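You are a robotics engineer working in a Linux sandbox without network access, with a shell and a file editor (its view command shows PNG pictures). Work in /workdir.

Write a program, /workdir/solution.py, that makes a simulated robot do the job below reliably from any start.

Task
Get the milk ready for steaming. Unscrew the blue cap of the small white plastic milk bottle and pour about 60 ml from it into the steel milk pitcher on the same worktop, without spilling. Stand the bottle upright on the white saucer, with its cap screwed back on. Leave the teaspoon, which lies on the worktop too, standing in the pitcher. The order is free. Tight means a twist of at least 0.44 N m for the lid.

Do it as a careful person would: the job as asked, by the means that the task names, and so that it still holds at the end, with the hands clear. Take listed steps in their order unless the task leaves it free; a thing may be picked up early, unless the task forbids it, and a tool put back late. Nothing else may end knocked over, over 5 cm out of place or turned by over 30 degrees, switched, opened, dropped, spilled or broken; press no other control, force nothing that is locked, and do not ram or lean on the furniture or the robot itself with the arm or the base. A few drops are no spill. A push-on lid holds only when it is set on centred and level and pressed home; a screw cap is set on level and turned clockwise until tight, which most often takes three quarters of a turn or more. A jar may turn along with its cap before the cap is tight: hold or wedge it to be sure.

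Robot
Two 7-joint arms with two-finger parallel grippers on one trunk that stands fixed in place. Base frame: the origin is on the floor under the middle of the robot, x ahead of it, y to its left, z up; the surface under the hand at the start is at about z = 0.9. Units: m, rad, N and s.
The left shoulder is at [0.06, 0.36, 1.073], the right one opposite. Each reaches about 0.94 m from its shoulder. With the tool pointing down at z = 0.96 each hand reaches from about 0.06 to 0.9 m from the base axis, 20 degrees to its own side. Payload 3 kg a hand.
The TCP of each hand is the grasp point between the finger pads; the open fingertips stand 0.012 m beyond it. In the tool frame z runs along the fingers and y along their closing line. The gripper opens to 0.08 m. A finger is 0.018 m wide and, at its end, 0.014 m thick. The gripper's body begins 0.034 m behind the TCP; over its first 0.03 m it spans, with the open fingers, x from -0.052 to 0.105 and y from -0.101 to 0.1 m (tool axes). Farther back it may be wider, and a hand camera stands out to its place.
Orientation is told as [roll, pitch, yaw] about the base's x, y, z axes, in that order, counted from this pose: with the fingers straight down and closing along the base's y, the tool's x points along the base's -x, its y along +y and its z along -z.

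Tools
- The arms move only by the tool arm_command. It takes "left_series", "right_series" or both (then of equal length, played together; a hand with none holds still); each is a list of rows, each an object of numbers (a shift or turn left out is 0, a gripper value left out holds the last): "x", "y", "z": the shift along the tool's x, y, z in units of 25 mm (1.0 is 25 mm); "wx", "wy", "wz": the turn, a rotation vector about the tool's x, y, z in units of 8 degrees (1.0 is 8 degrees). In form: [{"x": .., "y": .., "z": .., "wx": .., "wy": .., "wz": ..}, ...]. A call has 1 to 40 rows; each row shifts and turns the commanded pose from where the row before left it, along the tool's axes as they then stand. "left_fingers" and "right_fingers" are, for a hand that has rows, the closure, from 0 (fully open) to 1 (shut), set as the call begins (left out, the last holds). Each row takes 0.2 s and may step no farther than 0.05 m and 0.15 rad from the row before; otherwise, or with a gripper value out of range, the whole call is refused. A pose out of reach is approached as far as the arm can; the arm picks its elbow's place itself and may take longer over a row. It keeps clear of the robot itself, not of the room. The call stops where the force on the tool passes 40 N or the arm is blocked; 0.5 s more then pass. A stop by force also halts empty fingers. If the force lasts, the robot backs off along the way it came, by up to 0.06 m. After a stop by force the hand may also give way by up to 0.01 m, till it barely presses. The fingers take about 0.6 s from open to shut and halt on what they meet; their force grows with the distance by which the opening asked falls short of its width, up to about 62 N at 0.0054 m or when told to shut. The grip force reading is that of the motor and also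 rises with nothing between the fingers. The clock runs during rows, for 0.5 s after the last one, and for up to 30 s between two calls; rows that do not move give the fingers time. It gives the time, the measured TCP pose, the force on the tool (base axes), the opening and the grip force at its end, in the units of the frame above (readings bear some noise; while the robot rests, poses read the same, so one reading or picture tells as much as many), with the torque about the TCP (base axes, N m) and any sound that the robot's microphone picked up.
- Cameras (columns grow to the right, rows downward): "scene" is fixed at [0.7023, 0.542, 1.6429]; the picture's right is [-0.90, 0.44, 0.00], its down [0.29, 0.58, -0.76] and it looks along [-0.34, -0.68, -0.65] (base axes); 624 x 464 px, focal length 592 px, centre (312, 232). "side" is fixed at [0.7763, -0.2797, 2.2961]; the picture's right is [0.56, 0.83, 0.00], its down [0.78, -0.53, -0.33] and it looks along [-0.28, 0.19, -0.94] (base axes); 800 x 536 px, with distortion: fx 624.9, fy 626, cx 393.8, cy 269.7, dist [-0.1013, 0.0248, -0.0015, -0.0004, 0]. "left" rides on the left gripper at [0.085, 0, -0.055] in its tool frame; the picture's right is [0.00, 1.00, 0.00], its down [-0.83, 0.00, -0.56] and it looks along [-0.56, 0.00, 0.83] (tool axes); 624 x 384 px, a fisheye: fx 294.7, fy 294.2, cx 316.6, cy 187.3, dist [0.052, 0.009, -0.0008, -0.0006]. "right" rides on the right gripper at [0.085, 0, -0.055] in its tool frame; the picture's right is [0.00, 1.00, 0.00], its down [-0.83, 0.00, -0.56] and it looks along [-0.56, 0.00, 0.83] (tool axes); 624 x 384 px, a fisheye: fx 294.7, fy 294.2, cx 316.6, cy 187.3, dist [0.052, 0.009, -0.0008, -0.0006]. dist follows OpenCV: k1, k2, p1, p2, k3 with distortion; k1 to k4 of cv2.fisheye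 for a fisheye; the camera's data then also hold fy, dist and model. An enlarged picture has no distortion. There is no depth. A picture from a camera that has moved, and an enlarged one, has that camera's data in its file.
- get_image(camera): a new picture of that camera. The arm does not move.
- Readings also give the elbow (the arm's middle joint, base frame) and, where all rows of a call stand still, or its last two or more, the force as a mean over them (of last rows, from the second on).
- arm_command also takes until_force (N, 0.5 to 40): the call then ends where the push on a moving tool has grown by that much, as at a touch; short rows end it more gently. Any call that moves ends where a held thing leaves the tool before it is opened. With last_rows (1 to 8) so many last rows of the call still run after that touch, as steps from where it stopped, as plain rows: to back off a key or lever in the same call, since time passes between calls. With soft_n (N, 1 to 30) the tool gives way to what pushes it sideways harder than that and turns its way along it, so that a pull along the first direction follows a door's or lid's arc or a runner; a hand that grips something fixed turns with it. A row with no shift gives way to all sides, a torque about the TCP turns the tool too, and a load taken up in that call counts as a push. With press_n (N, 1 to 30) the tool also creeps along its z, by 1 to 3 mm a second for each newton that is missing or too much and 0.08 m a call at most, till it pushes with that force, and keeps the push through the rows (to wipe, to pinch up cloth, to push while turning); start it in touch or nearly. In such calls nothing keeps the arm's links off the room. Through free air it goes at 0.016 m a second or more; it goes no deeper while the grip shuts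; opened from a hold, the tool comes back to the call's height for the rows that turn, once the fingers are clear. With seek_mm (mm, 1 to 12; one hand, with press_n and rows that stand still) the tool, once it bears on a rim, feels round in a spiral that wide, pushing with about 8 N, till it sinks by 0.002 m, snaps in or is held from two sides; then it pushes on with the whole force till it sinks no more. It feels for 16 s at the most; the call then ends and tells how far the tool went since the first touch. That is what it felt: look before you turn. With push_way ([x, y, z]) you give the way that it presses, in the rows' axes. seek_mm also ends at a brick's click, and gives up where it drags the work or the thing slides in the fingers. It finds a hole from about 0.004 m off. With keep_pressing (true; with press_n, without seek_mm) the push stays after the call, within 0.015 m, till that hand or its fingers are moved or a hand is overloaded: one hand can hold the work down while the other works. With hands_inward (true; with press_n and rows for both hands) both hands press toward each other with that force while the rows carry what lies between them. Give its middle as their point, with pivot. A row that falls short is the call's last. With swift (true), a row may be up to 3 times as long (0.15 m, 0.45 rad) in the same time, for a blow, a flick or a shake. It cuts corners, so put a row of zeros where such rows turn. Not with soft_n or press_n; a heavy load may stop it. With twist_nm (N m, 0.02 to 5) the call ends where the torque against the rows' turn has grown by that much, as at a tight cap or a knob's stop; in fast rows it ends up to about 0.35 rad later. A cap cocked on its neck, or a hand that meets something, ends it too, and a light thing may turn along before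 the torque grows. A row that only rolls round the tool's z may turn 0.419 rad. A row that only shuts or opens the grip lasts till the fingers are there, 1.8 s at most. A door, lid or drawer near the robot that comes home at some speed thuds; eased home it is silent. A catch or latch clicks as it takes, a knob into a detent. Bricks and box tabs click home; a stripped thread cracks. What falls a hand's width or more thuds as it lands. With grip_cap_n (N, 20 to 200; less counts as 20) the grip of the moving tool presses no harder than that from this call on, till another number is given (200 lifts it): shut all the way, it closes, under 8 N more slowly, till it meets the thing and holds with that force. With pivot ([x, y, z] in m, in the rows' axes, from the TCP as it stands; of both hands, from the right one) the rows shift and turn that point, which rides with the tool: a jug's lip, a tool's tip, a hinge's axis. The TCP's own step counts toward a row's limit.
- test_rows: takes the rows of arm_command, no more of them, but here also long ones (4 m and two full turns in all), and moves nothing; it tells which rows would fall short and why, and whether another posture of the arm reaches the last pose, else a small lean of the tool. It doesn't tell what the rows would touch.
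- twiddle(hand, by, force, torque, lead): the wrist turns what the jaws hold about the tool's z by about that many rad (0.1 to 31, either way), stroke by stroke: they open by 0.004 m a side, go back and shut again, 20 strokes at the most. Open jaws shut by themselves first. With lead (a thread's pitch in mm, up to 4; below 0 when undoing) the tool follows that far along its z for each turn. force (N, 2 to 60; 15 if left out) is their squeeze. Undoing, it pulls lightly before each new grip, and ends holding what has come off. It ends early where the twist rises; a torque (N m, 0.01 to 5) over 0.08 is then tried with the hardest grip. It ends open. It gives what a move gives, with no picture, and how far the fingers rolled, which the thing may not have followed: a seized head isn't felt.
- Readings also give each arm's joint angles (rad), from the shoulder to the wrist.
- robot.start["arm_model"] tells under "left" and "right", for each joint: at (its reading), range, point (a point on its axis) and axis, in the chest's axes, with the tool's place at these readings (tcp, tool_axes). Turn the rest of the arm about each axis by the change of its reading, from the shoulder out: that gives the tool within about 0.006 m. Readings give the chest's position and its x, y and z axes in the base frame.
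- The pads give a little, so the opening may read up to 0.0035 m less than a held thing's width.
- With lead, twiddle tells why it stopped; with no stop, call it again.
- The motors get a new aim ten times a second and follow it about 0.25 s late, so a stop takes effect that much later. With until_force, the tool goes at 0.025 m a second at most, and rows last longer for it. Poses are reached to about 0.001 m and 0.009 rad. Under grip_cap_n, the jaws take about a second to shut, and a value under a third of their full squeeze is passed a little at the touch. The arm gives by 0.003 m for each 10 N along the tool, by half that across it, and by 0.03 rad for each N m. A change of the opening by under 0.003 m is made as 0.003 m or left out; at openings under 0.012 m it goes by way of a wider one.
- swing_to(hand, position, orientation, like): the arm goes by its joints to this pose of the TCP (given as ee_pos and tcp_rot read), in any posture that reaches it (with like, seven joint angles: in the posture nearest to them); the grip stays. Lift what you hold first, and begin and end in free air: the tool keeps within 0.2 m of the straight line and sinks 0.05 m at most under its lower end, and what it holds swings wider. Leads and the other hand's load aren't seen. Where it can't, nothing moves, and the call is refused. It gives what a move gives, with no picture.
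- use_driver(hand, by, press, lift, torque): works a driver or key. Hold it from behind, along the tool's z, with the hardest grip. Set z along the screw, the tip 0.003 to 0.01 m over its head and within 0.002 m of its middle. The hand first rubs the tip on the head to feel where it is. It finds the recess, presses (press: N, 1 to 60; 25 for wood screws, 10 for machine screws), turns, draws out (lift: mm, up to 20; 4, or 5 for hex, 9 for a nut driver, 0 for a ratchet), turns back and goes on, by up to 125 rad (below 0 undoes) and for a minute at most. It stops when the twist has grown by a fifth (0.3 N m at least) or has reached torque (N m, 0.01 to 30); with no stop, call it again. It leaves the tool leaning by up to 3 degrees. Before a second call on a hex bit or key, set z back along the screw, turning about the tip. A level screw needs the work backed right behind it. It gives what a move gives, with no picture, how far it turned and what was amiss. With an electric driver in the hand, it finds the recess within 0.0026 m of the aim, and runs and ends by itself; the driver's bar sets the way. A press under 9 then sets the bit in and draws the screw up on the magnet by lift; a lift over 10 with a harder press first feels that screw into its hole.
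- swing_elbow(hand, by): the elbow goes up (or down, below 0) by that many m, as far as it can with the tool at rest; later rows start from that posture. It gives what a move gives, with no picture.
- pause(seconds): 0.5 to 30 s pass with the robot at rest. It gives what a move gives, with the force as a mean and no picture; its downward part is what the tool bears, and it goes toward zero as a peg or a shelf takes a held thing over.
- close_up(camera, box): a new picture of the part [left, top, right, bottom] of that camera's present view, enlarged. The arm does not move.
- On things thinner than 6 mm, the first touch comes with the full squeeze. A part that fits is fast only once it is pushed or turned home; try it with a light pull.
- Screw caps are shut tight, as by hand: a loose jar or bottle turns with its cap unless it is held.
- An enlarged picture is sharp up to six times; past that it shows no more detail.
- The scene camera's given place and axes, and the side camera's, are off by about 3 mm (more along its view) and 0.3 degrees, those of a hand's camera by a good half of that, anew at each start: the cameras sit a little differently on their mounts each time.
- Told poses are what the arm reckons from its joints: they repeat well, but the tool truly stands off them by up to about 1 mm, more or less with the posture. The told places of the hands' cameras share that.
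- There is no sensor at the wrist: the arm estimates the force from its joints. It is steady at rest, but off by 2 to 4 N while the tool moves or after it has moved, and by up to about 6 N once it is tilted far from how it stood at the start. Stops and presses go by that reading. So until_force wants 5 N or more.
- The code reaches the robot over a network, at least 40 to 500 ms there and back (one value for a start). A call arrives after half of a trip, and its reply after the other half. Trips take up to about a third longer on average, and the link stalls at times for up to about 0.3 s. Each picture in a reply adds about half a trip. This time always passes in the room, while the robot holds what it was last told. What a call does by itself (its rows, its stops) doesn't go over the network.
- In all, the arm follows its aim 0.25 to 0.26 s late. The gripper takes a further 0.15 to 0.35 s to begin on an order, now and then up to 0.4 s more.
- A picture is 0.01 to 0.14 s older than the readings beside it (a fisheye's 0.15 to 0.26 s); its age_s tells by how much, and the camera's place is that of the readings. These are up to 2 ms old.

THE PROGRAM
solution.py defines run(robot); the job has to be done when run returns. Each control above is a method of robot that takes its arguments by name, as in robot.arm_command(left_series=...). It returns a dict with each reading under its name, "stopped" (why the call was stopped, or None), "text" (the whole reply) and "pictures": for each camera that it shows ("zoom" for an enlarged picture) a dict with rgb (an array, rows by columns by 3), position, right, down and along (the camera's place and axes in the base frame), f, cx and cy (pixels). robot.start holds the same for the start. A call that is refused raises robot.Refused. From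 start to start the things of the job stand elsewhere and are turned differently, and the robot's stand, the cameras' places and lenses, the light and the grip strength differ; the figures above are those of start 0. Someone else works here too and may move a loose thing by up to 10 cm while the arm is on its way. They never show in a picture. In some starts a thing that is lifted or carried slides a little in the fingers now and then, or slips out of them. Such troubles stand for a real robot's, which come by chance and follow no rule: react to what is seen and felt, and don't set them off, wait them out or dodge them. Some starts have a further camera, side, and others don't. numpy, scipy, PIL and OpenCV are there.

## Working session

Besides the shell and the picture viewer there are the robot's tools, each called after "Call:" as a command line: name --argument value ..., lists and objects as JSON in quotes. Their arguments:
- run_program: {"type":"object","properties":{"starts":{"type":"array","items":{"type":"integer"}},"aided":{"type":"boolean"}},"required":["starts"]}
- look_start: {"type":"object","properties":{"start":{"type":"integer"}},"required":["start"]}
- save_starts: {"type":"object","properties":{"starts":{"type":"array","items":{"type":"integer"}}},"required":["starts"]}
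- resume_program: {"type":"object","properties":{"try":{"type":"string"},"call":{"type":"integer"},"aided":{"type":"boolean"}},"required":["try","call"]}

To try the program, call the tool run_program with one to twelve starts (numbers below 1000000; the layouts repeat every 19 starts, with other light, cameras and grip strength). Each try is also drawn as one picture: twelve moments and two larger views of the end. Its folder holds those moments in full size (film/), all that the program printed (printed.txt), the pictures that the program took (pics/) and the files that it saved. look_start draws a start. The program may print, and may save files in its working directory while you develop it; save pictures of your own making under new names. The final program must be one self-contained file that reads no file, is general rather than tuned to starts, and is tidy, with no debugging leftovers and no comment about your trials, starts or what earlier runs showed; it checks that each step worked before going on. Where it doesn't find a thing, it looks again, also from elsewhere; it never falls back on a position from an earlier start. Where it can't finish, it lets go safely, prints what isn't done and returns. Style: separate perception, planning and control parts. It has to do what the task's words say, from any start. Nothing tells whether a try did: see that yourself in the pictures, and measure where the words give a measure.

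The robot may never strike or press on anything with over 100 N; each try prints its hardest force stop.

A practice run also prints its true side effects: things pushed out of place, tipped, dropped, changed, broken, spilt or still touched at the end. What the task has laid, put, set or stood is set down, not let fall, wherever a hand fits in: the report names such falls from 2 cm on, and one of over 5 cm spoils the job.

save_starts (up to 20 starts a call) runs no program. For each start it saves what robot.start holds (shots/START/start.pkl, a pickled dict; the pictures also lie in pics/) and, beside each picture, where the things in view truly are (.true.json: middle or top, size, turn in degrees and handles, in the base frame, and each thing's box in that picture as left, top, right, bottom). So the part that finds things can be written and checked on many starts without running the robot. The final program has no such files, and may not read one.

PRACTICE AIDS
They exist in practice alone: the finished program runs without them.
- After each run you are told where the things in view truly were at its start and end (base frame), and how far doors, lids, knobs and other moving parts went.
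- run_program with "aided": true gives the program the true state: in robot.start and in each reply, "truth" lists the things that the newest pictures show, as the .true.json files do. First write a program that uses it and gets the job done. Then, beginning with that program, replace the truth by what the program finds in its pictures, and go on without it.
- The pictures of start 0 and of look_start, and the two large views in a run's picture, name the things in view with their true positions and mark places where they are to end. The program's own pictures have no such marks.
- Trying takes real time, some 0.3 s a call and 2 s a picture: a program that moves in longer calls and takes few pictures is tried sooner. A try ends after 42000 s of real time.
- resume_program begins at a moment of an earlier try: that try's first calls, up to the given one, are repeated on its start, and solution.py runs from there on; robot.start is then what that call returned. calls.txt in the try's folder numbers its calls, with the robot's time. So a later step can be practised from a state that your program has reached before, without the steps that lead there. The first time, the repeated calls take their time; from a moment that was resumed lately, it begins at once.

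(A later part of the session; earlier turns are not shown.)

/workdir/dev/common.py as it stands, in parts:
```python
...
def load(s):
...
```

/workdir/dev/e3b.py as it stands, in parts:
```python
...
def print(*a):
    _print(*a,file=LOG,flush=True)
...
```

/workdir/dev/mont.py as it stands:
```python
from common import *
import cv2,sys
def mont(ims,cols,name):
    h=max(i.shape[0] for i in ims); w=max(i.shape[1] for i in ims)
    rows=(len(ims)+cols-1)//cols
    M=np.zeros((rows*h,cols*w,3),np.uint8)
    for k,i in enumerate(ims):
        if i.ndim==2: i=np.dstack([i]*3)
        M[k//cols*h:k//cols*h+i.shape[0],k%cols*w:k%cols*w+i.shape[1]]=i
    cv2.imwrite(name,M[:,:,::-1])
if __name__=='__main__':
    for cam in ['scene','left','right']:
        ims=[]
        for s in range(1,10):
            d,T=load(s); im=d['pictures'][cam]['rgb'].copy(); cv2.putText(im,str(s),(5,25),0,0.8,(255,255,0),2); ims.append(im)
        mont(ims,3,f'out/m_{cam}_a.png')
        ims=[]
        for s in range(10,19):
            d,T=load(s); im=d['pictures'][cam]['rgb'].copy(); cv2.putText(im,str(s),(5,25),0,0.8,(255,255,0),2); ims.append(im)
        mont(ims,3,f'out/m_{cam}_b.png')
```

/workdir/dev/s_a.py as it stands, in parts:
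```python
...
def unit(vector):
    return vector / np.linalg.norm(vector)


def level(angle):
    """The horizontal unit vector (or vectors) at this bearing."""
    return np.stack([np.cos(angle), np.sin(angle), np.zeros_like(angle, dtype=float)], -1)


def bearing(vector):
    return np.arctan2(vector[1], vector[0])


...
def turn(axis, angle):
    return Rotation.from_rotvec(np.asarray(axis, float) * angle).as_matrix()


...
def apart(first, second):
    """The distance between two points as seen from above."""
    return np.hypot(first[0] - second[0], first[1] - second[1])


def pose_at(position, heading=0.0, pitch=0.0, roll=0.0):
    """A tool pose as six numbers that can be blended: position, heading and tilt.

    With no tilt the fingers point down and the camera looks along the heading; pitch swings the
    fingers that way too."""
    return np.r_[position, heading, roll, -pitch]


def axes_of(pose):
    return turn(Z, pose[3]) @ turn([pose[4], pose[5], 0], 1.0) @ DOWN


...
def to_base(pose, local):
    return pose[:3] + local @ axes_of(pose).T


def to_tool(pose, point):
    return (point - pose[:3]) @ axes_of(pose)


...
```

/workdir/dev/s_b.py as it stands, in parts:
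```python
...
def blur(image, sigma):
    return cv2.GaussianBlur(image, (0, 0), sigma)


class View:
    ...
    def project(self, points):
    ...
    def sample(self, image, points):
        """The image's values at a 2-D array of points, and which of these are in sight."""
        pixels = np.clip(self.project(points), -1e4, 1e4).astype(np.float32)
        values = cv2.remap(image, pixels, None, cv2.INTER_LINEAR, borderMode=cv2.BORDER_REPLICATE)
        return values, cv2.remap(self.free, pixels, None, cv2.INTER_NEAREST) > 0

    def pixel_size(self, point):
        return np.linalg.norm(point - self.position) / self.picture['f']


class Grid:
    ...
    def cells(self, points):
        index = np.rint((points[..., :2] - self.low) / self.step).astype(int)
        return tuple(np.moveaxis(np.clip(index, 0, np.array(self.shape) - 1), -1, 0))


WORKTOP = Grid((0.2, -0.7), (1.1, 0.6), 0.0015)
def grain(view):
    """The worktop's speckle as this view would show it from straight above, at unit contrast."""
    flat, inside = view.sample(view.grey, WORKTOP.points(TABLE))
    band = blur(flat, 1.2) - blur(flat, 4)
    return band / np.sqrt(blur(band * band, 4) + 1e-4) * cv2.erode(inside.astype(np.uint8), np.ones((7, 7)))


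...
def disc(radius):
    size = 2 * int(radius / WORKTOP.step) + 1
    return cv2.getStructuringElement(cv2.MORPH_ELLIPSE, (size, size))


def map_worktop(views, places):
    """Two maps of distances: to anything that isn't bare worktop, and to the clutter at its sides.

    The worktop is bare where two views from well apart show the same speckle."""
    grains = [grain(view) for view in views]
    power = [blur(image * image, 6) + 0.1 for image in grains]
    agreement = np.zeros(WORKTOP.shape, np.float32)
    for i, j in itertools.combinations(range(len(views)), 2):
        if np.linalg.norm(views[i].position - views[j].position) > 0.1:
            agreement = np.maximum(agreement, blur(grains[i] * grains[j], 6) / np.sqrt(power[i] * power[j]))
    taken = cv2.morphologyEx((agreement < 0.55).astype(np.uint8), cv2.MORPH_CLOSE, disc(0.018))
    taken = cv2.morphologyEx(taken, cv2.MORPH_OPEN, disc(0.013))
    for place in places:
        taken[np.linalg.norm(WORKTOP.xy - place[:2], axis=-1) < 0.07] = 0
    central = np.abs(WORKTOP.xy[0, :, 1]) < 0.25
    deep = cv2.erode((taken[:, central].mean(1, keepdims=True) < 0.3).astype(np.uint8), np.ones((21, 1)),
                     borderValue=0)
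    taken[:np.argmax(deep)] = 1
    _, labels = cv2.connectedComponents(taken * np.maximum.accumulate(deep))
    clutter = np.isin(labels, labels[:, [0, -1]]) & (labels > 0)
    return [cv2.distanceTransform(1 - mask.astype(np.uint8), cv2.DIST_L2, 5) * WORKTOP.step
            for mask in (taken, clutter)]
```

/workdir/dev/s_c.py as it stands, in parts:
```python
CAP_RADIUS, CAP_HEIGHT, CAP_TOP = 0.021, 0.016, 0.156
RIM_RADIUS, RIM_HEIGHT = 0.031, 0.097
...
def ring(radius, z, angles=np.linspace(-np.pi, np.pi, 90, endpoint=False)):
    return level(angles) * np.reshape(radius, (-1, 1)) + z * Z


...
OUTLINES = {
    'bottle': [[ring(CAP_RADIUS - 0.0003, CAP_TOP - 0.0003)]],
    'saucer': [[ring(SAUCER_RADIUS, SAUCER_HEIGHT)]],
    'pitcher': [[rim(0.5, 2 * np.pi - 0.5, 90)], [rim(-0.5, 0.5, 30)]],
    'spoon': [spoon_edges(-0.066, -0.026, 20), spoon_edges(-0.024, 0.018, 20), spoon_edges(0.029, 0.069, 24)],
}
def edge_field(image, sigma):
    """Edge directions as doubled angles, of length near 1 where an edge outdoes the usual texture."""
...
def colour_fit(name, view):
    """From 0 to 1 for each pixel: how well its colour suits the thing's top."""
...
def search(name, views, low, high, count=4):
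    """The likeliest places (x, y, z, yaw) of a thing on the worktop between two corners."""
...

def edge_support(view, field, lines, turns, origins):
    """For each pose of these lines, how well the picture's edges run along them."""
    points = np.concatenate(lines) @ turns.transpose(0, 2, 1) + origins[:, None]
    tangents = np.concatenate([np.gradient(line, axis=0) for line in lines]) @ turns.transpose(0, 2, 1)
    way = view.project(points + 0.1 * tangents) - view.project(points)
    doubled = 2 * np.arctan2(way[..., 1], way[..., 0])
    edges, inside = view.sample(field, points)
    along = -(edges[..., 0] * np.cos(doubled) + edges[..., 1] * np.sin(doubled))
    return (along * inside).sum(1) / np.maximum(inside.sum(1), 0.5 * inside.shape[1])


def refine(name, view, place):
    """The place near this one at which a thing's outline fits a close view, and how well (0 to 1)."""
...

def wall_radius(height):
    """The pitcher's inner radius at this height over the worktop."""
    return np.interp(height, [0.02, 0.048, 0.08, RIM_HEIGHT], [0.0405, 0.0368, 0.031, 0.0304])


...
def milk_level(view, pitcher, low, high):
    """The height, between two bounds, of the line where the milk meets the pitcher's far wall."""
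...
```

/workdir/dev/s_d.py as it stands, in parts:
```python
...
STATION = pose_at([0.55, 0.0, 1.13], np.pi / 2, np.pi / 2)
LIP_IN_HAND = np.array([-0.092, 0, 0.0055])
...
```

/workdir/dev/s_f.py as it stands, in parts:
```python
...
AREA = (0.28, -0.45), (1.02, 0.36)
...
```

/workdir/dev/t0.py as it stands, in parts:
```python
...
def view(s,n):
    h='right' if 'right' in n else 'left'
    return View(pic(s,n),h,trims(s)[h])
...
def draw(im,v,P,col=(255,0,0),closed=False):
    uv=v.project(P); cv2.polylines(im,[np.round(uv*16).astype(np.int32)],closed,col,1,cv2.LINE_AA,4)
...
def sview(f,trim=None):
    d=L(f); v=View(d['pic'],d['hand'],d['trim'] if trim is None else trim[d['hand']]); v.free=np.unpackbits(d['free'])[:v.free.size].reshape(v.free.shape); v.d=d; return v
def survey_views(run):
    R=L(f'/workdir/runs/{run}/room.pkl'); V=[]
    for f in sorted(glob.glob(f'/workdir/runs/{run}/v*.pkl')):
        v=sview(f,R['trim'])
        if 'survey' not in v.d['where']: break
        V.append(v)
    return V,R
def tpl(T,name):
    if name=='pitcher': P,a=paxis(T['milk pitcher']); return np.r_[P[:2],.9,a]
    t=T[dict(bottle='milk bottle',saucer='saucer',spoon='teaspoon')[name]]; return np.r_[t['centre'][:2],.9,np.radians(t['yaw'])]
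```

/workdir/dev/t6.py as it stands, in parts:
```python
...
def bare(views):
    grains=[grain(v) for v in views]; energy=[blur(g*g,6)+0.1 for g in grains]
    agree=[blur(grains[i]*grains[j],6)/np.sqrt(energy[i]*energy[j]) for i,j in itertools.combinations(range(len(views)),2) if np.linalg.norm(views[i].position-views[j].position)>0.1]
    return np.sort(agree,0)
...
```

```bash
cd /workdir/dev; cat > t12.py <<'EOF'
from t0 import *
def border(channel,radius,z,middle,half,fading):
    angles=middle+np.radians(np.linspace(-half,half,40))
    return channel,ring(radius,z,angles),fading[0]*level(angles)+fading[1]*Z
def fit_borders(view, borders, axes, origin, moves, reaches):
    pixel=view.pixel_size(origin)
    for step in 0.001,0.0004,0.00016,0.00006:
        twists=step*np.array(list(itertools.product(*[range(-r,r+1) for r in reaches])))@moves
        turns=Rotation.from_rotvec(twists[:,3:]).as_matrix()@axes; origins=origin+twists[:,:3]
        width=max(0.6*step,1.2*pixel); score=0
        for channel,points,fading in borders:
            image=blur(getattr(view,channel),0.7*width/pixel)/{'grey':.3,'blue':.15}[channel]
            high,low=[view.sample(image,(points+k*width*fading)@turns.transpose(0,2,1)+origins[:,None])[0] for k in (-1,1)]
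            score=score+np.tanh(high-low).mean(1)/len(borders)
        best=score.argmax(); axes,origin,reaches=turns[best],origins[best],np.minimum(reaches,2)
    return axes,origin,score[best]
def sight_moves(view,origin):
    way=unit(origin-view.position); a=unit(np.cross(way,view.axes[:,1]))
    return np.c_[[a,np.cross(way,a),5*way],np.zeros((3,3))]
RUNS=[r.split('/')[-1] for r in sorted(glob.glob('/workdir/runs/00[78]*'))]
def radial(view,img,axes,origin,z,mid,half,rs):
    pts=origin+(level(mid+np.radians(np.linspace(-half,half,80)))[None]*rs[:,None,None]+z*Z)@axes.T
    return view.sample(img,pts)[0].mean(1)
if __name__=='__main__':
  ims=[]
  for run in RUNS:
    for n in (45,65):
        try: v=sview(f'/workdir/runs/{run}/v{n:03d}.pkl')
        except FileNotFoundError: continue
        lip=to_base(STATION,LIP_IN_HAND); b=bearing(v.position-lip); t=time.time()
        B=[border('grey',.0167,0,b,110,(-1,0)),border('grey',.0178,0,b+np.pi,110,(1,0)),border('grey',.0167,0,b+np.pi,70,(-1,0))]
        ax,o,s=fit_borders(v,B,np.eye(3),lip,sight_moves(v,lip),[12,12,4])
        T=v.d['truth']['milk bottle']; tl=np.array(T['centre'])+[0,0,.0765]
        rs=np.arange(.015,.024,.00005)
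        def peak(img,z,mid,half,sg,lo,hi):
            g=np.gradient(radial(v,img,ax,o,z,mid,half,rs))*sg; g[(rs<lo)|(rs>hi)]=-9; return rs[g.argmax()]*1e3
        print(run[-7:],n,(o-tl)*1e3,T['tilt'],round(s,2),'in',np.array([peak(v.grey,0,b+k*np.pi/2,30,1,.015,.018) for k in range(4)]),'out',np.array([peak(v.grey,0,b+k*np.pi/2,30,-1,.017,.019) for k in range(4)]),
           'ring',np.array([peak(v.blue,z,b+k*1.0,15,sg,.015,.024) for z,sg in ((-.014,1),(-.019,-1)) for k in (-1,0,1)]),round(time.time()-t,1))
EOF
python3 t12.py
```

```text
_start1 45 [ 1.36  3.32 -0.31] 1 0.59 in [16.5  16.75 16.75 17.05] out [17.1  18.1  17.25 18.35] ring [18.45 18.35 18.45 20.85 19.95 20.8 ] 0.1
_start4 45 [ 2.35  0.8  -2.15] 0 0.59 in [16.45 16.75 16.8  17.  ] out [17.05 18.15 17.35 18.4 ] ring [18.7  18.5  18.45 20.9  20.05 20.75] 0.1
_start7 45 [ 1.7   0.56 -0.62] 1 0.61 in [16.5  16.75 17.05 16.9 ] out [17.05 18.1  17.55 18.25] ring [18.35 18.15 18.15 20.85 19.9  20.45] 0.1
_start8 45 [-0.11  2.11 -2.32] 1 0.6 in [16.45 16.7  16.8  16.95] out [17.05 18.05 17.35 18.25] ring [18.5  18.4  18.4  20.9  20.1  20.75] 0.1
start20 45 [ 2.58  0.92 -1.32] 0 0.61 in [16.5  16.7  16.75 17.  ] out [17.1  18.05 17.3  18.3 ] ring [18.6  18.4  18.35 20.85 20.05 20.75] 0.1
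start20 65 [ 2.08  0.4  -1.31] 0 0.62 in [16.45 16.75 16.75 16.95] out [17.1  18.05 17.3  18.3 ] ring [18.55 18.35 18.35 20.95 20.   20.7 ] 0.1
start23 45 [ 1.41  0.84 -0.42] 0 0.6 in [16.5  16.6  16.75 17.  ] out [17.1  17.95 17.25 17.7 ] ring [18.45 18.25 18.1  20.85 19.95 20.45] 0.1
start23 65 [ 1.84  1.38 -0.45] 1 0.59 in [16.5  16.65 16.85 16.95] out [17.05 18.   17.3  17.65] ring [18.3  18.3  18.35 20.7  20.   20.65] 0.1
start26 45 [ 1.8  -0.48 -1.34] 0 0.6 in [16.45 16.75 16.8  17.  ] out [17.1  18.1  17.35 18.4 ] ring [18.7  18.45 18.35 21.15 20.1  20.65] 0.1
start27 45 [ 1.51  0.19 -0.29] 0 0.59 in [16.45 16.7  16.95 16.95] out [17.1 18.  17.5 18.3] ring [18.6  18.35 18.15 21.1  20.1  20.55] 0.1
start27 65 [ 0.91  2.88 -0.57] 1 0.61 in [16.5  16.6  16.75 17.05] out [17.05 17.95 17.25 17.8 ] ring [18.3  18.35 18.45 20.7  20.15 20.9 ] 0.1
start30 45 [1.66 1.35 0.33] 0 0.61 in [16.5  16.75 16.8  17.  ] out [17.05 18.   17.25 18.2 ] ring [18.5  18.3  18.2  21.   20.   20.65] 0.1
start30 65 [ 0.72  4.69 -0.38] 2 0.6 in [16.5  16.65 16.8  16.65] out [17.1  18.   17.25 17.85] ring [18.05 18.25 18.6  20.45 20.   21.  ] 0.1
```

```bash
cd /workdir/dev; cat > t13.py <<'EOF'
from t12 import *
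ims=[]
def show(v,B,ax,o):
    im=v.picture['rgb'].copy()
    for c,p,f in B:
        for q in v.project(p@ax.T+o)[::3]: cv2.circle(im,np.round(q*16).astype(int),12,(255,0,0),-1,cv2.LINE_AA,4)
    ims.append(im[:384,:384])
for run in RUNS:
    for n in (45,65):
        try: v=sview(f'/workdir/runs/{run}/v{n:03d}.pkl'); w=sview(f'/workdir/runs/{run}/v{n+1:03d}.pkl')
        except FileNotFoundError: continue
        lip=to_base(STATION,LIP_IN_HAND); b=bearing(v.position-lip); t=time.time()
        B=[border('grey',.0167,0,b,90,(-1,0)),border('grey',.0167,0,b+np.pi,90,(-1,0)),border('blue',.0183,-.014,b,65,(-1,0)),border('blue',.0208,-.0185,b,80,(1,0))]
        ax,o,s=fit_borders(v,B,np.eye(3),lip,sight_moves(v,lip),[12,12,4])
        ax,o,s=fit_borders(v,B,ax,o,np.vstack([sight_moves(v,lip),np.r_[0,0,0,40*X]]),[2,2,2,3])
        T=v.d['truth']['milk bottle']; tl=np.array(T['centre'])+.0765*ax[:,2]
        P=w.d['pose']['left']; top=P[:3]+.005*Z; b=bearing(w.position-top)
        C=[border('blue',.0205,0,b+np.pi,70,(1,0)),border('blue',.021,-.016,b,60,(0,-1)),border('grey',.0205,0,b,60,(1,0))]
        ax2,o2,s2=fit_borders(w,C,np.eye(3),top,sight_moves(w,top)*[[1],[1],[.5]],[6,8,4])
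        ax2,o2,s2=fit_borders(w,C,ax2,o2,np.vstack([sight_moves(w,top)*[[1],[1],[.5]],np.r_[0,0,0,40*Y]]),[2,2,2,3])
        TL=w.d['truth']['lid']; tc=np.array(TL['centre'])+.008*Z
        rv=lambda a:np.degrees(Rotation.from_matrix(a).as_rotvec())
        print(run[-7:],n,'lip',(o-tl)*1e3,rv(ax)[0].round(1),T['tilt'],round(s,2),'cap',(o2-tc)*1e3,rv(ax2)[1].round(1),TL['tilt'],round(s2,2),'in tool',to_tool(P,o2)*1e3,'trim',v.d['trim']*1e3)
        if run[-2:] in('30','20') and n==65: show(v,B,ax,o); show(w,C,ax2,o2)
cv2.imwrite('out/a.png',np.hstack([cv2.resize(i,(384,384)) for i in ims])[...,::-1])
EOF
python3 t13.py
```

```text
_start1 45 lip [ 1.32  3.03 -0.21] -0.3 1 0.68 cap [0.68 1.95 0.94] 0.3 0 0.66 in tool [-0.59  1.76 -3.74] trim [-0.47  1.5  -4.07  0.5   2.29 -0.61]
_start4 45 lip [ 2.12  1.05 -1.49] 0.1 0 0.65 cap [ 1.61 -0.01 -0.6 ] -0.1 0 0.54 in tool [-1.64  0.37 -5.29] trim [ 2.18 -0.3   1.12 -0.72 -0.61  1.37]
_start7 45 lip [ 1.8   1.03 -0.15] 0.3 1 0.72 cap [1.96 0.2  0.6 ] 0.1 0 0.66 in tool [-0.49  0.5  -4.99] trim [ 0.84  2.11  0.61 -0.23 -0.61  2.54]
_start8 45 lip [-0.25  1.85 -1.83] -0.3 1 0.7 cap [-0.03  0.88 -0.8 ] -0.3 1 0.6 in tool [ 0.01  1.88 -4.1 ] trim [ 0.89  0.63  0.34 -3.49  1.64 -7.41]
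start20 45 lip [ 2.46  1.02 -1.04] 0.0 0 0.69 cap [2.58 0.57 0.04] 0.3 1 0.64 in tool [-1.77  1.05 -4.64] trim [-1.06  1.38 -5.47 -2.27  4.   -0.36]
start20 65 lip [ 1.97  0.81 -0.92] 0.3 0 0.68 cap [1.91 0.47 0.14] -0.8 1 0.63 in tool [-1.75  1.19 -4.62] trim [-1.06  1.38 -5.47 -2.27  4.   -0.36]
start23 45 lip [ 1.54  1.16 -0.58] 0.1 0 0.72 cap [ 2.16  0.27 -0.14] 0.0 0 0.66 in tool [-1.84  0.45 -4.87] trim [ 2.59  0.44 -0.54 -0.58 -2.79  1.11]
start23 65 lip [ 1.93  0.62 -0.4 ] -0.6 1 0.71 cap [ 1.4   0.13 -0.05] 0.3 0 0.65 in tool [-1.78  0.52 -5.36] trim [ 2.59  0.44 -0.54 -0.58 -2.79  1.11]
start26 45 lip [ 1.61  0.36 -0.76] 0.6 0 0.68 cap [1.89 0.74 0.17] -0.2 0 0.63 in tool [-1.98  1.13 -5.38] trim [1.22 0.5  0.77 1.54 2.81 4.59]
start27 45 lip [1.38 1.13 0.31] 0.6 0 0.71 cap [0.71 0.7  0.91] 0.7 1 0.67 in tool [-1.01  1.4  -6.11] trim [ 1.81  2.19  1.33  1.18  2.69 -2.66]
start27 65 lip [ 0.88  2.1  -0.48] -0.6 1 0.72 cap [0.64 1.53 1.06] 1.1 1 0.66 in tool [-0.73  1.52 -5.06] trim [ 1.81  2.19  1.33  1.18  2.69 -2.66]
start30 45 lip [1.57 1.76 0.62] 0.2 0 0.71 cap [1.42 1.63 0.63] 0.6 1 0.65 in tool [-0.63  1.73 -6.73] trim [ 0.47  1.46 -2.42 -0.73  1.58 -1.33]
start30 65 lip [ 0.85  2.5  -0.51] -1.7 2 0.73 cap [1.26 1.23 1.26] 0.9 1 0.66 in tool [-0.92  1.51 -6.87] trim [ 0.47  1.46 -2.42 -0.73  1.58 -1.33]
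```

```bash
cd /workdir/runs; for s in 20 23; do sed -n '/^68 /,/^73 /p' 008_start$s/log.txt | grep -v "get_image\|stopped in row .* (left hand)':" | cut -c1-220; done; grep -n "twiddle" -A3 008_start20/calls.txt | head; cat 008_start20/printed.txt | head -5
```

```text
68 t=177.2 close_bottle arm_command {left: 24} | l [0.55, 0.0046, 1.2377] [-0.012, 0.005, 1.035] F[0.5, -2.2, 0.4] g0.0403 41.9 
      T lid [0.55, 0.005, 1.234] -42.0 1
70 t=180.9 close_bottle arm_command {until_force: 6.0, left: 11} | l [0.5497, 0.0047, 1.2225] [-0.017, 0.002, 1.042] F[1.1, -0.8, -0.4] g0.0403 41.9 | STOP stopped in row 11 (left hand): the force on the tool changed by 
      T milk bottle [0.55, 0.005, 1.144] -93.0 0
      T lid [0.55, 0.005, 1.219] -42.0 0
72 t=199.3 close_bottle twiddle {hand: left, by: 14.0, force: 30, torque: 0.65, lead: 3} | l [0.5495, 0.0049, 1.2193] [0.019, 0.004, -2.628] F[1.4, -1.6, -1.9] g0.0617 0.1 | STOP the twist at the wrist rose to the torque
    {'fingers rolled': 4.084, 'strokes': 3} [[0.13, 0.2, -0.19]]
      T milk bottle [0.55, 0.005, 1.144] -95.0 1
      T lid [0.55, 0.005, 1.216] 48.0 1
68 t=196.2 close_bottle arm_command {left: 24} | l [0.5493, 0.0048, 1.2377] [-0.002, 0.002, 1.045] F[0.4, -1.6, -1.8] g0.0406 44.9 
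      T milk bottle [0.55, 0.005, 1.145] 45.0 1
      T lid [0.549, 0.005, 1.235] 105.0 0
      T milk bottle [0.55, 0.005, 1.146] 45.0 1
70 t=200.1 close_bottle arm_command {until_force: 6.0, left: 11} | l [0.5489, 0.0055, 1.2221] [-0.01, 0.002, 1.044] F[0.1, 0.1, 0.2] g0.0406 45.2 | STOP stopped in row 11 (left hand): the force on the tool changed by as 
      T milk bottle [0.549, 0.005, 1.144] 45.0 0
      T lid [0.549, 0.005, 1.219] 105.0 0
72 t=219.3 close_bottle twiddle {hand: left, by: 14.0, force: 30, torque: 0.65, lead: 3} | l [0.5489, 0.005, 1.2185] [0.005, 0.0, -2.693] F[-0.3, -0.1, -1.2] g0.0622 0.1 | STOP the twist at the wrist rose to the torque a
    {'fingers rolled': 4.084, 'strokes': 3} [[0.03, 0.04, 0.03]]
      T lid [0.549, 0.005, 1.216] -162.0 0
40:40 124.3 s twiddle
41-41 124.5 s get_image
42-42 126.6 s arm_command
43-43 130.3 s arm_command
--
72:72 199.3 s twiddle
73-73 199.5 s get_image
74-74 206.6 s arm_command
me)(**kw)
             ~~~~~~~~~~~~~~~~~~^^^^^^
           ~~~~~~~~~~~~^^
```

```bash
cd /workdir/dev; python3 - <<'EOF'
s=open('s_c.py').read()
s=s.replace("np.interp(height, [0.02, 0.048, 0.08, RIM_HEIGHT], [0.0405, 0.0368, 0.031, 0.0304])","np.interp(height, [0.02, 0.042, 0.052, 0.062, 0.082, RIM_HEIGHT],\n                     [0.041, 0.0384, 0.0368, 0.0349, 0.031, 0.0304])")
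open('s_c.py','w').write(s)
EOF
cat > t14.py <<'EOF'
from t0 import *
RUNS=[r.split('/')[-1] for r in sorted(glob.glob('/workdir/runs/00[78]*'))]
ims=[]
for run in RUNS:
    try: v=sview(f'/workdir/runs/{run}/v059.pkl')
    except FileNotFoundError: continue
    P,f=refine('pitcher',v,v.d['places']['pitcher'])
    h,s=milk_level(v,P,0.03,0.08); print(run,round(f,2),(P-tpl(v.d['truth'],'pitcher'))[:2]*1e3,round(h*1e3,1),round(s,2))
    im=v.picture['rgb'].copy(); im=np.clip(im*1.6,0,255).astype(np.uint8)
    for a in (-1.2,1.2): draw(im,v,P[:3]+ring(wall_radius(h),h,bearing(P[:3]-v.position)+a+np.linspace(-.3,.3,9)))
    ims.append(cv2.resize(im[60:330,60:330],(400,400)))
cv2.imwrite('out/a.png',np.vstack([np.hstack(ims[:4]),np.hstack(ims[4:8])])[...,::-1])
EOF
python3 t14.py
```

```text
007_start1 0.57 [-0.29  0.03] 47.8 0.92
007_start4 0.8 [ 1.91 -0.95] 47.7 0.61
007_start7 0.7 [ 0.72 -0.85] 48.9 0.75
007_start8 0.72 [-1.25 -0.19] 49.1 0.79
008_start20 0.7 [1.51 0.18] 48.7 0.86
008_start23 0.72 [ 2.01 -1.45] 48.1 0.92
008_start27 0.82 [1.15 0.56] 48.0 0.6
008_start30 0.48 [1.73 1.01] 48.5 0.91
```

View /workdir/dev/out/a.png

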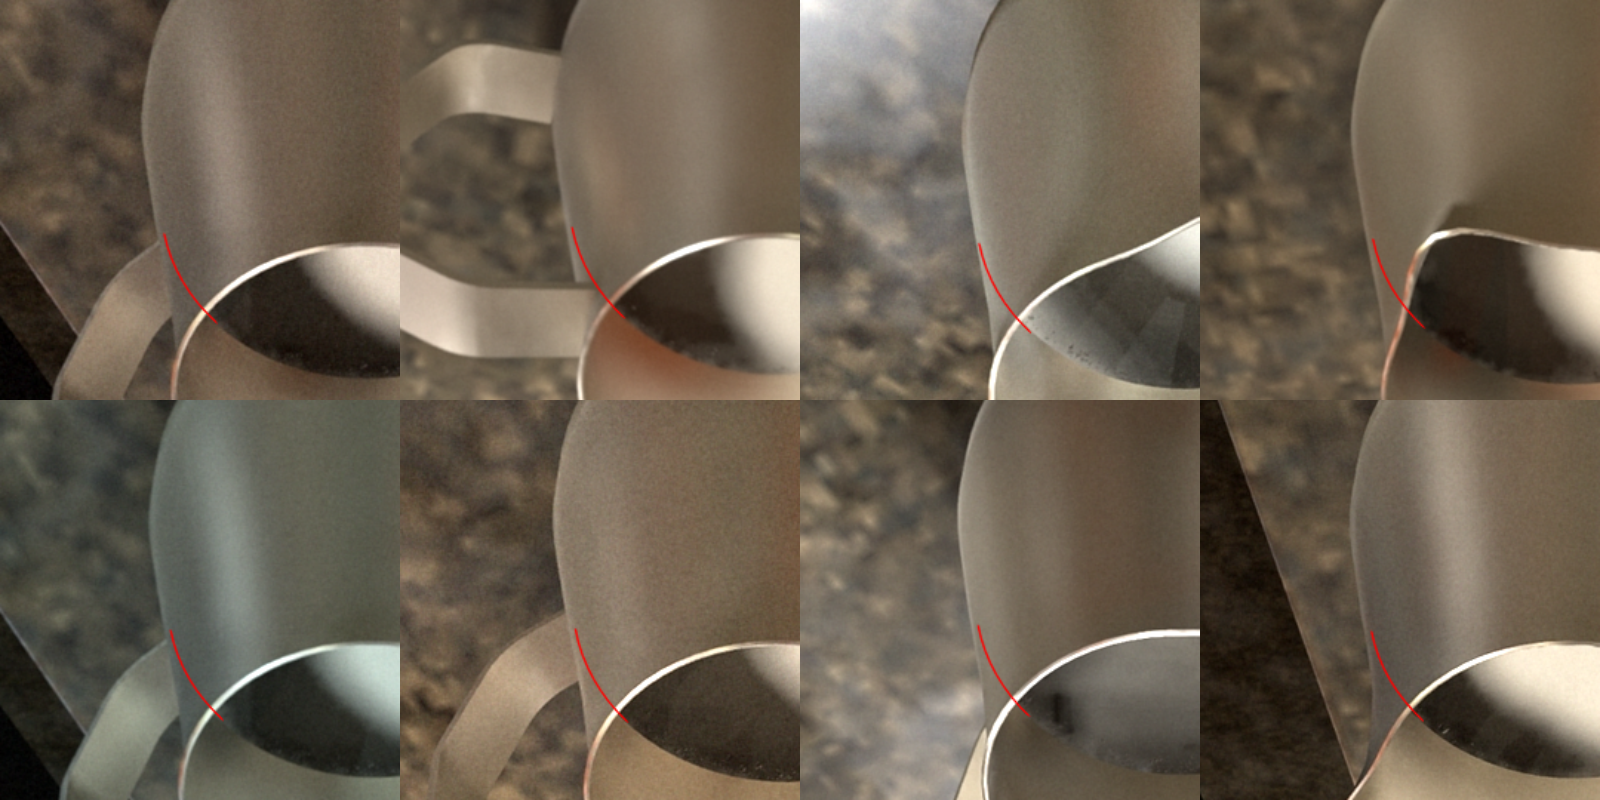

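```bash
cd /workdir/dev; mkdir -p bak1 && cp s_?.py wrap.py bak1/; ls ../runs/008_start30/pics | head -8; ls ../runs/008_start30/pics | wc -l; python3 -c "
import pickle
d=pickle.load(open('../runs/008_start30/v045.pkl','rb')); print({k:v for k,v in d['pic'].items() if k!='rgb'},d['pic']['rgb'].shape)"; sed -n '44,47p;56,60p' ../runs/008_start30/calls.txt;  sed -n '44,47p;56,60p' ../runs/008_start23/calls.txt; cat vol.py | head -30
```

```text
000_left.json
000_left.png
000_right.json
000_right.png
000_scene.json
000_scene.png
000_side.json
000_side.png
114
{'position': array([0.4856, 0.0058, 1.3665]), 'right': array([-5.5e-03,  1.0e+00, -3.0e-04]), 'down': array([0.8262, 0.0047, 0.5634]), 'along': array([ 0.5633,  0.0029, -0.8262]), 'f': 1169.7, 'cx': 323.3, 'cy': 550.9, 'age_s': 0.232} (624, 624, 3)
44 123.6 s get_image
45 123.8 s close_up
46 123.9 s close_up
47 124.1 s get_image
56 141.0 s test_rows
57 145.6 s arm_command
58 145.7 s get_image
59 145.8 s close_up
60 150.5 s arm_command
44 141.7 s get_image
45 142.3 s close_up
46 143.0 s close_up
47 143.6 s get_image
56 163.7 s test_rows
57 169.4 s arm_command
58 169.8 s get_image
59 170.5 s close_up
60 176.5 s arm_command
import numpy as np
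PROF=np.array([(0.031,0.001),(0.0352,0.008),(0.0352,0.100),(0.0322,0.112),(0.0262,0.123),(0.0185,0.132),(0.017,0.135),(0.017,0.153)])
zz=np.linspace(0.001,0.153,300); rr=np.interp(zz,PROF[:,1],PROF[:,0]); dz=zz[1]-zz[0]
def V(th,head=0):
    # liquid where  z cos - x sin <= 0.153 cos - 0.017 sin + head
    x0=(zz*np.cos(th)-(0.153*np.cos(th)-0.017*np.sin(th)+head))/np.sin(th)
    c=np.clip(x0/rr,-1,1); return (rr**2*(np.arccos(c)-c*np.sqrt(1-c*c))).sum()*dz*1e6
if __name__=='__main__':
    cum=np.cumsum(np.pi*rr**2)*dz*1e6
    for d in range(20,96,4):
        v=V(np.radians(d)); print(d,round(v),round(V(np.radians(d),0.003)),round(V(np.radians(d),0.006)),'level',round(np.interp(v,cum,zz),4))
```

```bash
cd /workdir/dev; python3 - <<'EOF'
s=open('s_b.py').read()
i=s.index("def map_worktop")
s=s[:i]+'''def bare_worktop(views):
    """The cells of the worktop at which two views from well apart show the same speckle."""
    grains = [grain(view) for view in views]
    power = [blur(image * image, 6) + 0.1 for image in grains]
    agreement = np.zeros(WORKTOP.shape, np.float32)
    for i, j in itertools.combinations(range(len(views)), 2):
        if np.linalg.norm(views[i].position - views[j].position) > 0.1:
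            agreement = np.maximum(agreement, blur(grains[i] * grains[j], 6) / np.sqrt(power[i] * power[j]))
    return agreement > 0.55


def map_worktop(bare, places):
    """Two maps of distances, the given places left aside: to anything that isn't bare worktop, and
    to the clutter at its sides."""
    taken = cv2.morphologyEx(1 - bare.astype(np.uint8), cv2.MORPH_CLOSE, disc(0.018))
    taken = cv2.morphologyEx(taken, cv2.MORPH_OPEN, disc(0.013))
    for place in places:
        taken[np.linalg.norm(WORKTOP.xy - place[:2], axis=-1) < 0.07] = 0
    central = np.abs(WORKTOP.xy[0, :, 1]) < 0.25
    deep = cv2.erode((taken[:, central].mean(1, keepdims=True) < 0.3).astype(np.uint8), np.ones((21, 1)),
                     borderValue=0)
    taken[:np.argmax(deep)] = 1
    _, labels = cv2.connectedComponents(taken * np.maximum.accumulate(deep))
    clutter = np.isin(labels, labels[:, [0, -1]]) & (labels > 0)
    return [cv2.distanceTransform(1 - mask.astype(np.uint8), cv2.DIST_L2, 5) * WORKTOP.step
            for mask in (taken, clutter)]


'''
open('s_b.py','w').write(s)

s=open('s_c.py').read()
i=s.index("def edge_support"); j=s.index("def wall_radius")
s=s[:i]+'''def stands_free(name, place, bare):
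    """From 0 to 1: how well the bare worktop around a place suits a thing that stands there."""
    half = (0.085, 0.03) if name == 'spoon' else (0.08, 0.08)
    around = place[:3] + (ring(1, 0) * [*half, 0]) @ turn(Z, place[3]).T
    return np.clip((bare[WORKTOP.cells(around)].mean() - 0.3) / 0.4, 0, 1)


def outline_score(view, parts):
    """A function that tells, for many poses of an outline, how well the picture's edges run along it."""
    field = edge_field(view.grey, 0.8)

    def score(turns, origins, tolerance):
        soft = blur(field, max(tolerance / view.pixel_size(origins[0] + turns[0] @ parts[0][0][0]), 0.8))
        scores = []
        for lines in parts:
            points = np.concatenate(lines) @ turns.transpose(0, 2, 1) + origins[:, None]
            tangents = np.concatenate([np.gradient(line, axis=0) for line in lines]) @ turns.transpose(0, 2, 1)
            way = view.project(points + 0.1 * tangents) - view.project(points)
            doubled = 2 * np.arctan2(way[..., 1], way[..., 0])
            edges, inside = view.sample(soft, points)
            along = -(edges[..., 0] * np.cos(doubled) + edges[..., 1] * np.sin(doubled))
            scores.append((along * inside).sum(1) / np.maximum(inside.sum(1), 0.5 * inside.shape[1]))
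        return 0.5 * (np.mean(scores, 0) + np.min(scores, 0))

    return score


def border_score(view, borders, facing):
    """A function that tells, for many poses of a round thing, how well its borders show in a picture."""

    def score(turns, origins, tolerance):
        pixel = view.pixel_size(origins[0])
        width, total = max(tolerance, 1.2 * pixel), 0
        for image, radius, z, middle, half, (out, up) in borders:
            angles = facing + np.radians(np.linspace(middle - half, middle + half, 40))
            soft = blur(view.blue / 0.15 if image == 'blue' else view.grey / 0.3, 0.7 * width / pixel)
            sides = [ring(radius + step * out, z + step * up, angles) @ turns.transpose(0, 2, 1) + origins[:, None]
                     for step in (-width, width)]
            total += np.tanh(view.sample(soft, sides[0])[0] - view.sample(soft, sides[1])[0]).mean(1)
        return total / len(borders)

    return score


def best_pose(score, axes, origin, moves, reaches, steps=(0.001, 0.0004, 0.00016)):
    """The best pose, and its score, within so many steps along each of the moves (shift and turn)."""
    for step in steps:
        twists = step * np.array(list(itertools.product(*[range(-n, n + 1) for n in reaches]))) @ moves
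        turns = Rotation.from_rotvec(twists[:, 3:]).as_matrix() @ axes
        best = score(turns, origin + twists[:, :3], 0.6 * step).argmax()
        axes, origin, reaches = turns[best], origin + twists[best, :3], np.minimum(reaches, 3)
    return axes, origin, score(axes[None], origin[None], 0)[0]


def refine(name, view, place):
    """The place near this one at which a thing's outline fits a close view, and how well (0 to 1)."""
    parts = OUTLINES[name]
    moves = np.diag([1, 1, 0, 0, 0, 20])[[0, 1, 5]]
    axes, origin, fit = best_pose(outline_score(view, parts[:1] if name == 'pitcher' else parts), turn(Z, place[3]),
                                  place[:3], moves, [7, 7, 5 * (name == 'spoon')])
    if name == 'pitcher':
        axes, origin, fit = best_pose(outline_score(view, parts), axes, origin, moves[2:], [157], [0.001])
    colour, seen = view.sample(colour_fit(name, view), origin + parts[0][0][None] * [0.8, 0.8, 1])
    return np.r_[origin, bearing(axes[:, 0])], fit * (colour * seen).sum() / max(seen.sum(), 1)


# Arcs at which a round thing's picture changes: the picture (blue or grey), radius, height over the
# thing's top, middle and half-width in degrees from the camera's side, and the way (out, up) it fades.
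CAP_TOP_BORDERS = [('blue', 0.0205, 0, 180, 70, (1, 0)), ('grey', 0.0205, 0, 0, 60, (1, 0))]
BORDERS = {
    'cap': CAP_TOP_BORDERS + [('blue', CAP_RADIUS, -CAP_HEIGHT, 0, 60, (0, -1))],
    'bottle': CAP_TOP_BORDERS + [('blue', CAP_RADIUS, -0.0215, 0, 60, (0, -1))],
    'open bottle': [('grey', 0.0167, 0, 0, 90, (-1, 0)), ('grey', 0.0167, 0, 180, 90, (-1, 0)),
                    ('blue', 0.0183, -0.014, 0, 65, (-1, 0)), ('blue', 0.0208, -0.0185, 0, 80, (1, 0))],
}
# The spoon's outline as it hangs over its tip, with its hollow toward -x.
SPOON_TIP = np.array([0.07, 0, 0.0105])
HANGING_SPOON = [[(line - SPOON_TIP)[:, ::-1] * [-1, 1, -1] for line in lines] for lines in OUTLINES['spoon']]


def locate_held(name, view, axes, origin, hinge):
    """The pose near this one of a thing that may have slid and swung about the fingers' closing line."""
    if name == 'spoon':
        moves = np.array([[*axes[:, 2], 0, 0, 0], [*np.cross(hinge, -2 * axes[:, 2]), *(20 * hinge)],
                          [*hinge, 0, 0, 0]])
        return best_pose(outline_score(view, HANGING_SPOON[1:]), axes, origin, moves, [14, 14, 3])
    sight = unit(origin - view.position)
    across = unit(np.cross(sight, hinge))
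    depth = 25 * np.linalg.norm(origin - view.position)
    moves = np.vstack([np.c_[[across, np.cross(sight, across), depth * sight], np.zeros((3, 3))],
                       np.r_[0, 0, 0, 40 * hinge]])
    score = border_score(view, BORDERS[name], bearing(-sight @ axes))
    axes, origin, _ = best_pose(score, axes, origin, moves, [12, 10, 4, 0], [0.001])
    return best_pose(score, axes, origin, moves, [3, 3, 2, 4], [0.001, 0.0004, 0.00016, 0.00006])


def standing_spoon(view, pitcher):
    """How well the best fit of a spoon's handle that leans out of the pitcher shows (0 to 1)."""
    turns, origins = [], []
    for side, lean, skew in itertools.product(np.radians(np.arange(0, 360, 1.5)), np.radians(np.arange(4, 33, 4)),
                                              np.radians(np.arange(-24, 25, 8))):
        turns.append(turn(Z, side + skew) @ turn(Y, lean))
        origins.append(pitcher[:3] + RIM_HEIGHT * Z + (RIM_RADIUS - 0.001) * level(side) - 0.1 * turns[-1][:, 2])
    handle = [[np.linspace([0, y, low], [0, 1.1 * y, low + 0.03], 12) for y in (-0.0036, 0.0036)]
              for low in (0.07, 0.1)]
    return outline_score(view, handle)(np.array(turns), np.array(origins), 0.0005).max()


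'''+s[j:]
s=s.rstrip('\n')+'\n\n\n'
open('s_c.py','w').write(s)
EOF
cat > t15.py <<'EOF'
from t0 import *
RUNS=[r.split('/')[-1] for r in sorted(glob.glob('/workdir/runs/00[78]*'))]
rv=lambda a:np.degrees(Rotation.from_matrix(a).as_rotvec())
for run in RUNS:
    v=sview(f'/workdir/runs/{run}/v034.pkl'); P=v.d['pose']['left']; t=time.time()
    ax,o,s=locate_held('bottle',v,np.eye(3),P[:3]+.005*Z,axes_of(P)[:,1]); out=[run[-7:],'hang',(o-v.d['truth']['lid']['centre']-.008*Z)*1e3,rv(ax)[1].round(1),round(s,2)]
    v=sview(f'/workdir/runs/{run}/v046.pkl'); P=v.d['pose']['left']
    ax,o,s=locate_held('cap',v,np.eye(3),P[:3]+.005*Z,axes_of(P)[:,1]); out+=['cap',(o-v.d['truth']['lid']['centre']-.008*Z)*1e3,rv(ax)[1].round(1),round(s,2)]
    v=sview(f'/workdir/runs/{run}/v045.pkl'); 
    ax,o,s=locate_held('open bottle',v,np.eye(3),to_base(STATION,LIP_IN_HAND),-X); out+=['lip',(o-v.d['truth']['milk bottle']['centre']-.0765*ax[:,2])*1e3,rv(ax)[0].round(1),round(s,2),round(time.time()-t,1)]
    print(*out)
for run in ('008_start20','008_start23','008_start27','008_start30'):
    v=sview(f'/workdir/runs/{run}/v073.pkl'); P=v.d['pose']['left']
    ax,o,s=locate_held('bottle',v,np.eye(3),P[:3]+.005*Z,axes_of(P)[:,1]); print('open fingers',(o-v.d['truth']['lid']['centre']-.008*Z)*1e3,rv(ax),round(s,2))
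for n in (117,120,125):
    v=sview(f'/workdir/runs/008_start30/v{n}.pkl'); P=v.d['pose']['left']; t=time.time()
    g=pose_at(np.zeros(3),0,-np.radians(42)); tip=np.array([-.009*np.cos(.733)-0,0,0]); 
    P0=sview(f'/workdir/runs/008_start30/v117.pkl').d['pose']['left']; sp=v.d['places']['spoon']; tip=to_tool(P0,sp[:3]+turn(Z,sp[3])@SPOON_TIP)
    axes=axes_of(P)@axes_of(pose_at(np.zeros(3),0,np.radians(48))).T
    ax,o,s=locate_held('spoon',v,axes,to_base(P,tip),axes_of(P)[:,1]); print(n,tip*1e3,to_tool(P,o)*1e3,rv(axes.T@ax),round(s,2),round(time.time()-t,1))
for run,n in [('008_start30',136)]+[(r,52) for r in RUNS]:
    v=sview(f'/workdir/runs/{run}/v{n:03d}.pkl'); t=time.time(); p,f=refine('pitcher',v,v.d['places']['pitcher']); print(run,n,round(f,2),round(standing_spoon(v,p),2),round(time.time()-t,1))
for run in RUNS:
    V,R=survey_views(run); bare=bare_worktop([v for v in V if v.picture.get('model')]); T=V[-1].d['truth']
    for name in ('spoon','pitcher','bottle','saucer'):
        print(run[-7:],name[:2],*[('T' if apart(g,tpl(T,name))<.02 else 'f')+f'{stands_free(name,g,bare):.1f}' for g in search(name,V,*AREA)],end=' | ')
    print()
EOF
python3 t15.py
```

```text
_start1 hang [1.22 2.23 0.  ] -2.2 0.62 cap [0.71 1.95 0.93] 0.2 0.66 lip [ 1.29  2.6  -0.16] -0.6 0.68 0.5
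_start4 hang [ 2.52 -0.41 -1.11] -1.9 0.6 cap [ 1.58 -0.01 -0.58] -0.1 0.54 lip [ 2.29  0.99 -2.01] 0.1 0.65 0.5
_start7 hang [ 2.1  -0.06  0.2 ] -1.3 0.64 cap [1.95 0.2  0.6 ] 0.1 0.66 lip [ 1.78  1.29 -0.07] 0.6 0.72 0.5
_start8 hang [ 0.99  1.16 -0.25] -1.1 0.63 cap [-0.05  0.89 -0.82] -0.4 0.6 lip [-0.25  1.85 -1.87] -0.3 0.7 0.5
start20 hang [ 1.62  0.27 -0.43] -1.5 0.61 cap [2.6  0.58 0.02] 0.2 0.64 lip [ 2.73  1.4  -1.71] 0.3 0.67 0.5
start23 hang [ 2.37 -0.24 -0.69] -1.7 0.65 cap [ 2.13  0.26 -0.12] 0.1 0.66 lip [ 1.5   1.16 -0.5 ] 0.1 0.72 0.5
start26 hang [ 2.2  -0.15 -0.07] -1.7 0.58 cap [1.91 0.75 0.12] -0.3 0.63 lip [ 1.71  0.24 -1.04] 0.5 0.68 0.5
start27 hang [1.46 0.59 0.28] -0.9 0.63 cap [0.78 0.69 0.85] 0.7 0.66 lip [1.54 1.11 0.02] 0.6 0.7 0.5
start30 hang [2.36 1.6  0.9 ] -0.3 0.64 cap [1.61 1.61 0.46] 0.5 0.66 lip [1.55 1.81 0.7 ] 0.3 0.71 0.5
open fingers [-1.4  -1.51 -1.91] [-2.43  4.31 -0.09] 0.46
open fingers [-2.56 -2.49 -2.45] [-1.59  3.3  -0.02] 0.48
open fingers [-0.5  -1.65 -1.7 ] [-2.64  0.32 -0.05] 0.53
open fingers [ 0.38 -1.35 -1.96] [-2.96 -0.37 -0.02] 0.68
117 [73.06 -0.16 72.89] [73.29 -0.56 72.03] [-0.    0.46  0.  ] 0.47 0.1
120 [73.06 -0.16 72.89] [72.76  3.08 87.81] [ 0.   -6.46  0.  ] 0.28 0.1
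125 [73.06 -0.16 72.89] [74.45  0.68 74.58] [ 0.   -0.18  0.  ] 0.57 0.1
008_start30 136 0.65 0.66 0.4
007_start1 52 0.79 0.51 0.4
007_start4 52 0.88 0.52 0.4
007_start7 52 0.83 0.46 0.4
007_start8 52 0.66 0.53 0.4
008_start20 52 0.85 0.61 0.4
008_start23 52 0.81 0.47 0.4
008_start26 52 0.83 0.5 0.4
008_start27 52 0.6 0.46 0.4
008_start30 52 0.53 0.48 0.4
_start1 sp T1.0 f1.0 f0.7 f1.0 | _start1 pi T1.0 f1.0 f1.0 f1.0 | _start1 bo T1.0 f1.0 f0.5 f1.0 | _start1 sa T1.0 f1.0 f1.0 f1.0 | 
_start4 sp T1.0 f0.6 f0.3 f1.0 | _start4 pi T1.0 f1.0 f1.0 f0.8 | _start4 bo T1.0 f0.7 f1.0 f1.0 | _start4 sa T1.0 f1.0 f1.0 f1.0 | 
_start7 sp T1.0 f1.0 f1.0 f1.0 | _start7 pi T1.0 f1.0 f1.0 f1.0 | _start7 bo T1.0 f0.7 f0.8 f0.2 | _start7 sa T1.0 f1.0 f1.0 f1.0 | 
_start8 sp T1.0 f1.0 f1.0 f1.0 | _start8 pi T1.0 f1.0 f1.0 f1.0 | _start8 bo T1.0 f0.4 f1.0 f1.0 | _start8 sa T1.0 f1.0 f1.0 f1.0 | 
start20 sp T1.0 f0.8 f0.9 f1.0 | start20 pi T1.0 f1.0 f1.0 f1.0 | start20 bo T1.0 f0.8 f1.0 f1.0 | start20 sa T1.0 f1.0 f1.0 f1.0 | 
start23 sp T1.0 f0.6 f0.1 f0.7 | start23 pi T1.0 f1.0 f1.0 f1.0 | start23 bo T1.0 f0.6 f1.0 f1.0 | start23 sa T1.0 f1.0 f1.0 f1.0 | 
start26 sp T1.0 f1.0 f1.0 f1.0 | start26 pi T1.0 f1.0 f1.0 f1.0 | start26 bo T1.0 f0.5 f0.2 f0.7 | start26 sa T1.0 f1.0 f1.0 f1.0 | 
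start27 sp T1.0 f1.0 f1.0 f1.0 | start27 pi T1.0 f1.0 f1.0 f1.0 | start27 bo T1.0 f0.5 f1.0 f1.0 | start27 sa T1.0 f1.0 f1.0 f1.0 | 
start30 sp T1.0 f0.8 f1.0 f0.5 | start30 pi T1.0 f1.0 f1.0 f1.0 | start30 bo T1.0 f1.0 f0.5 f1.0 | start30 sa T1.0 f1.0 f1.0 f1.0 | 
```

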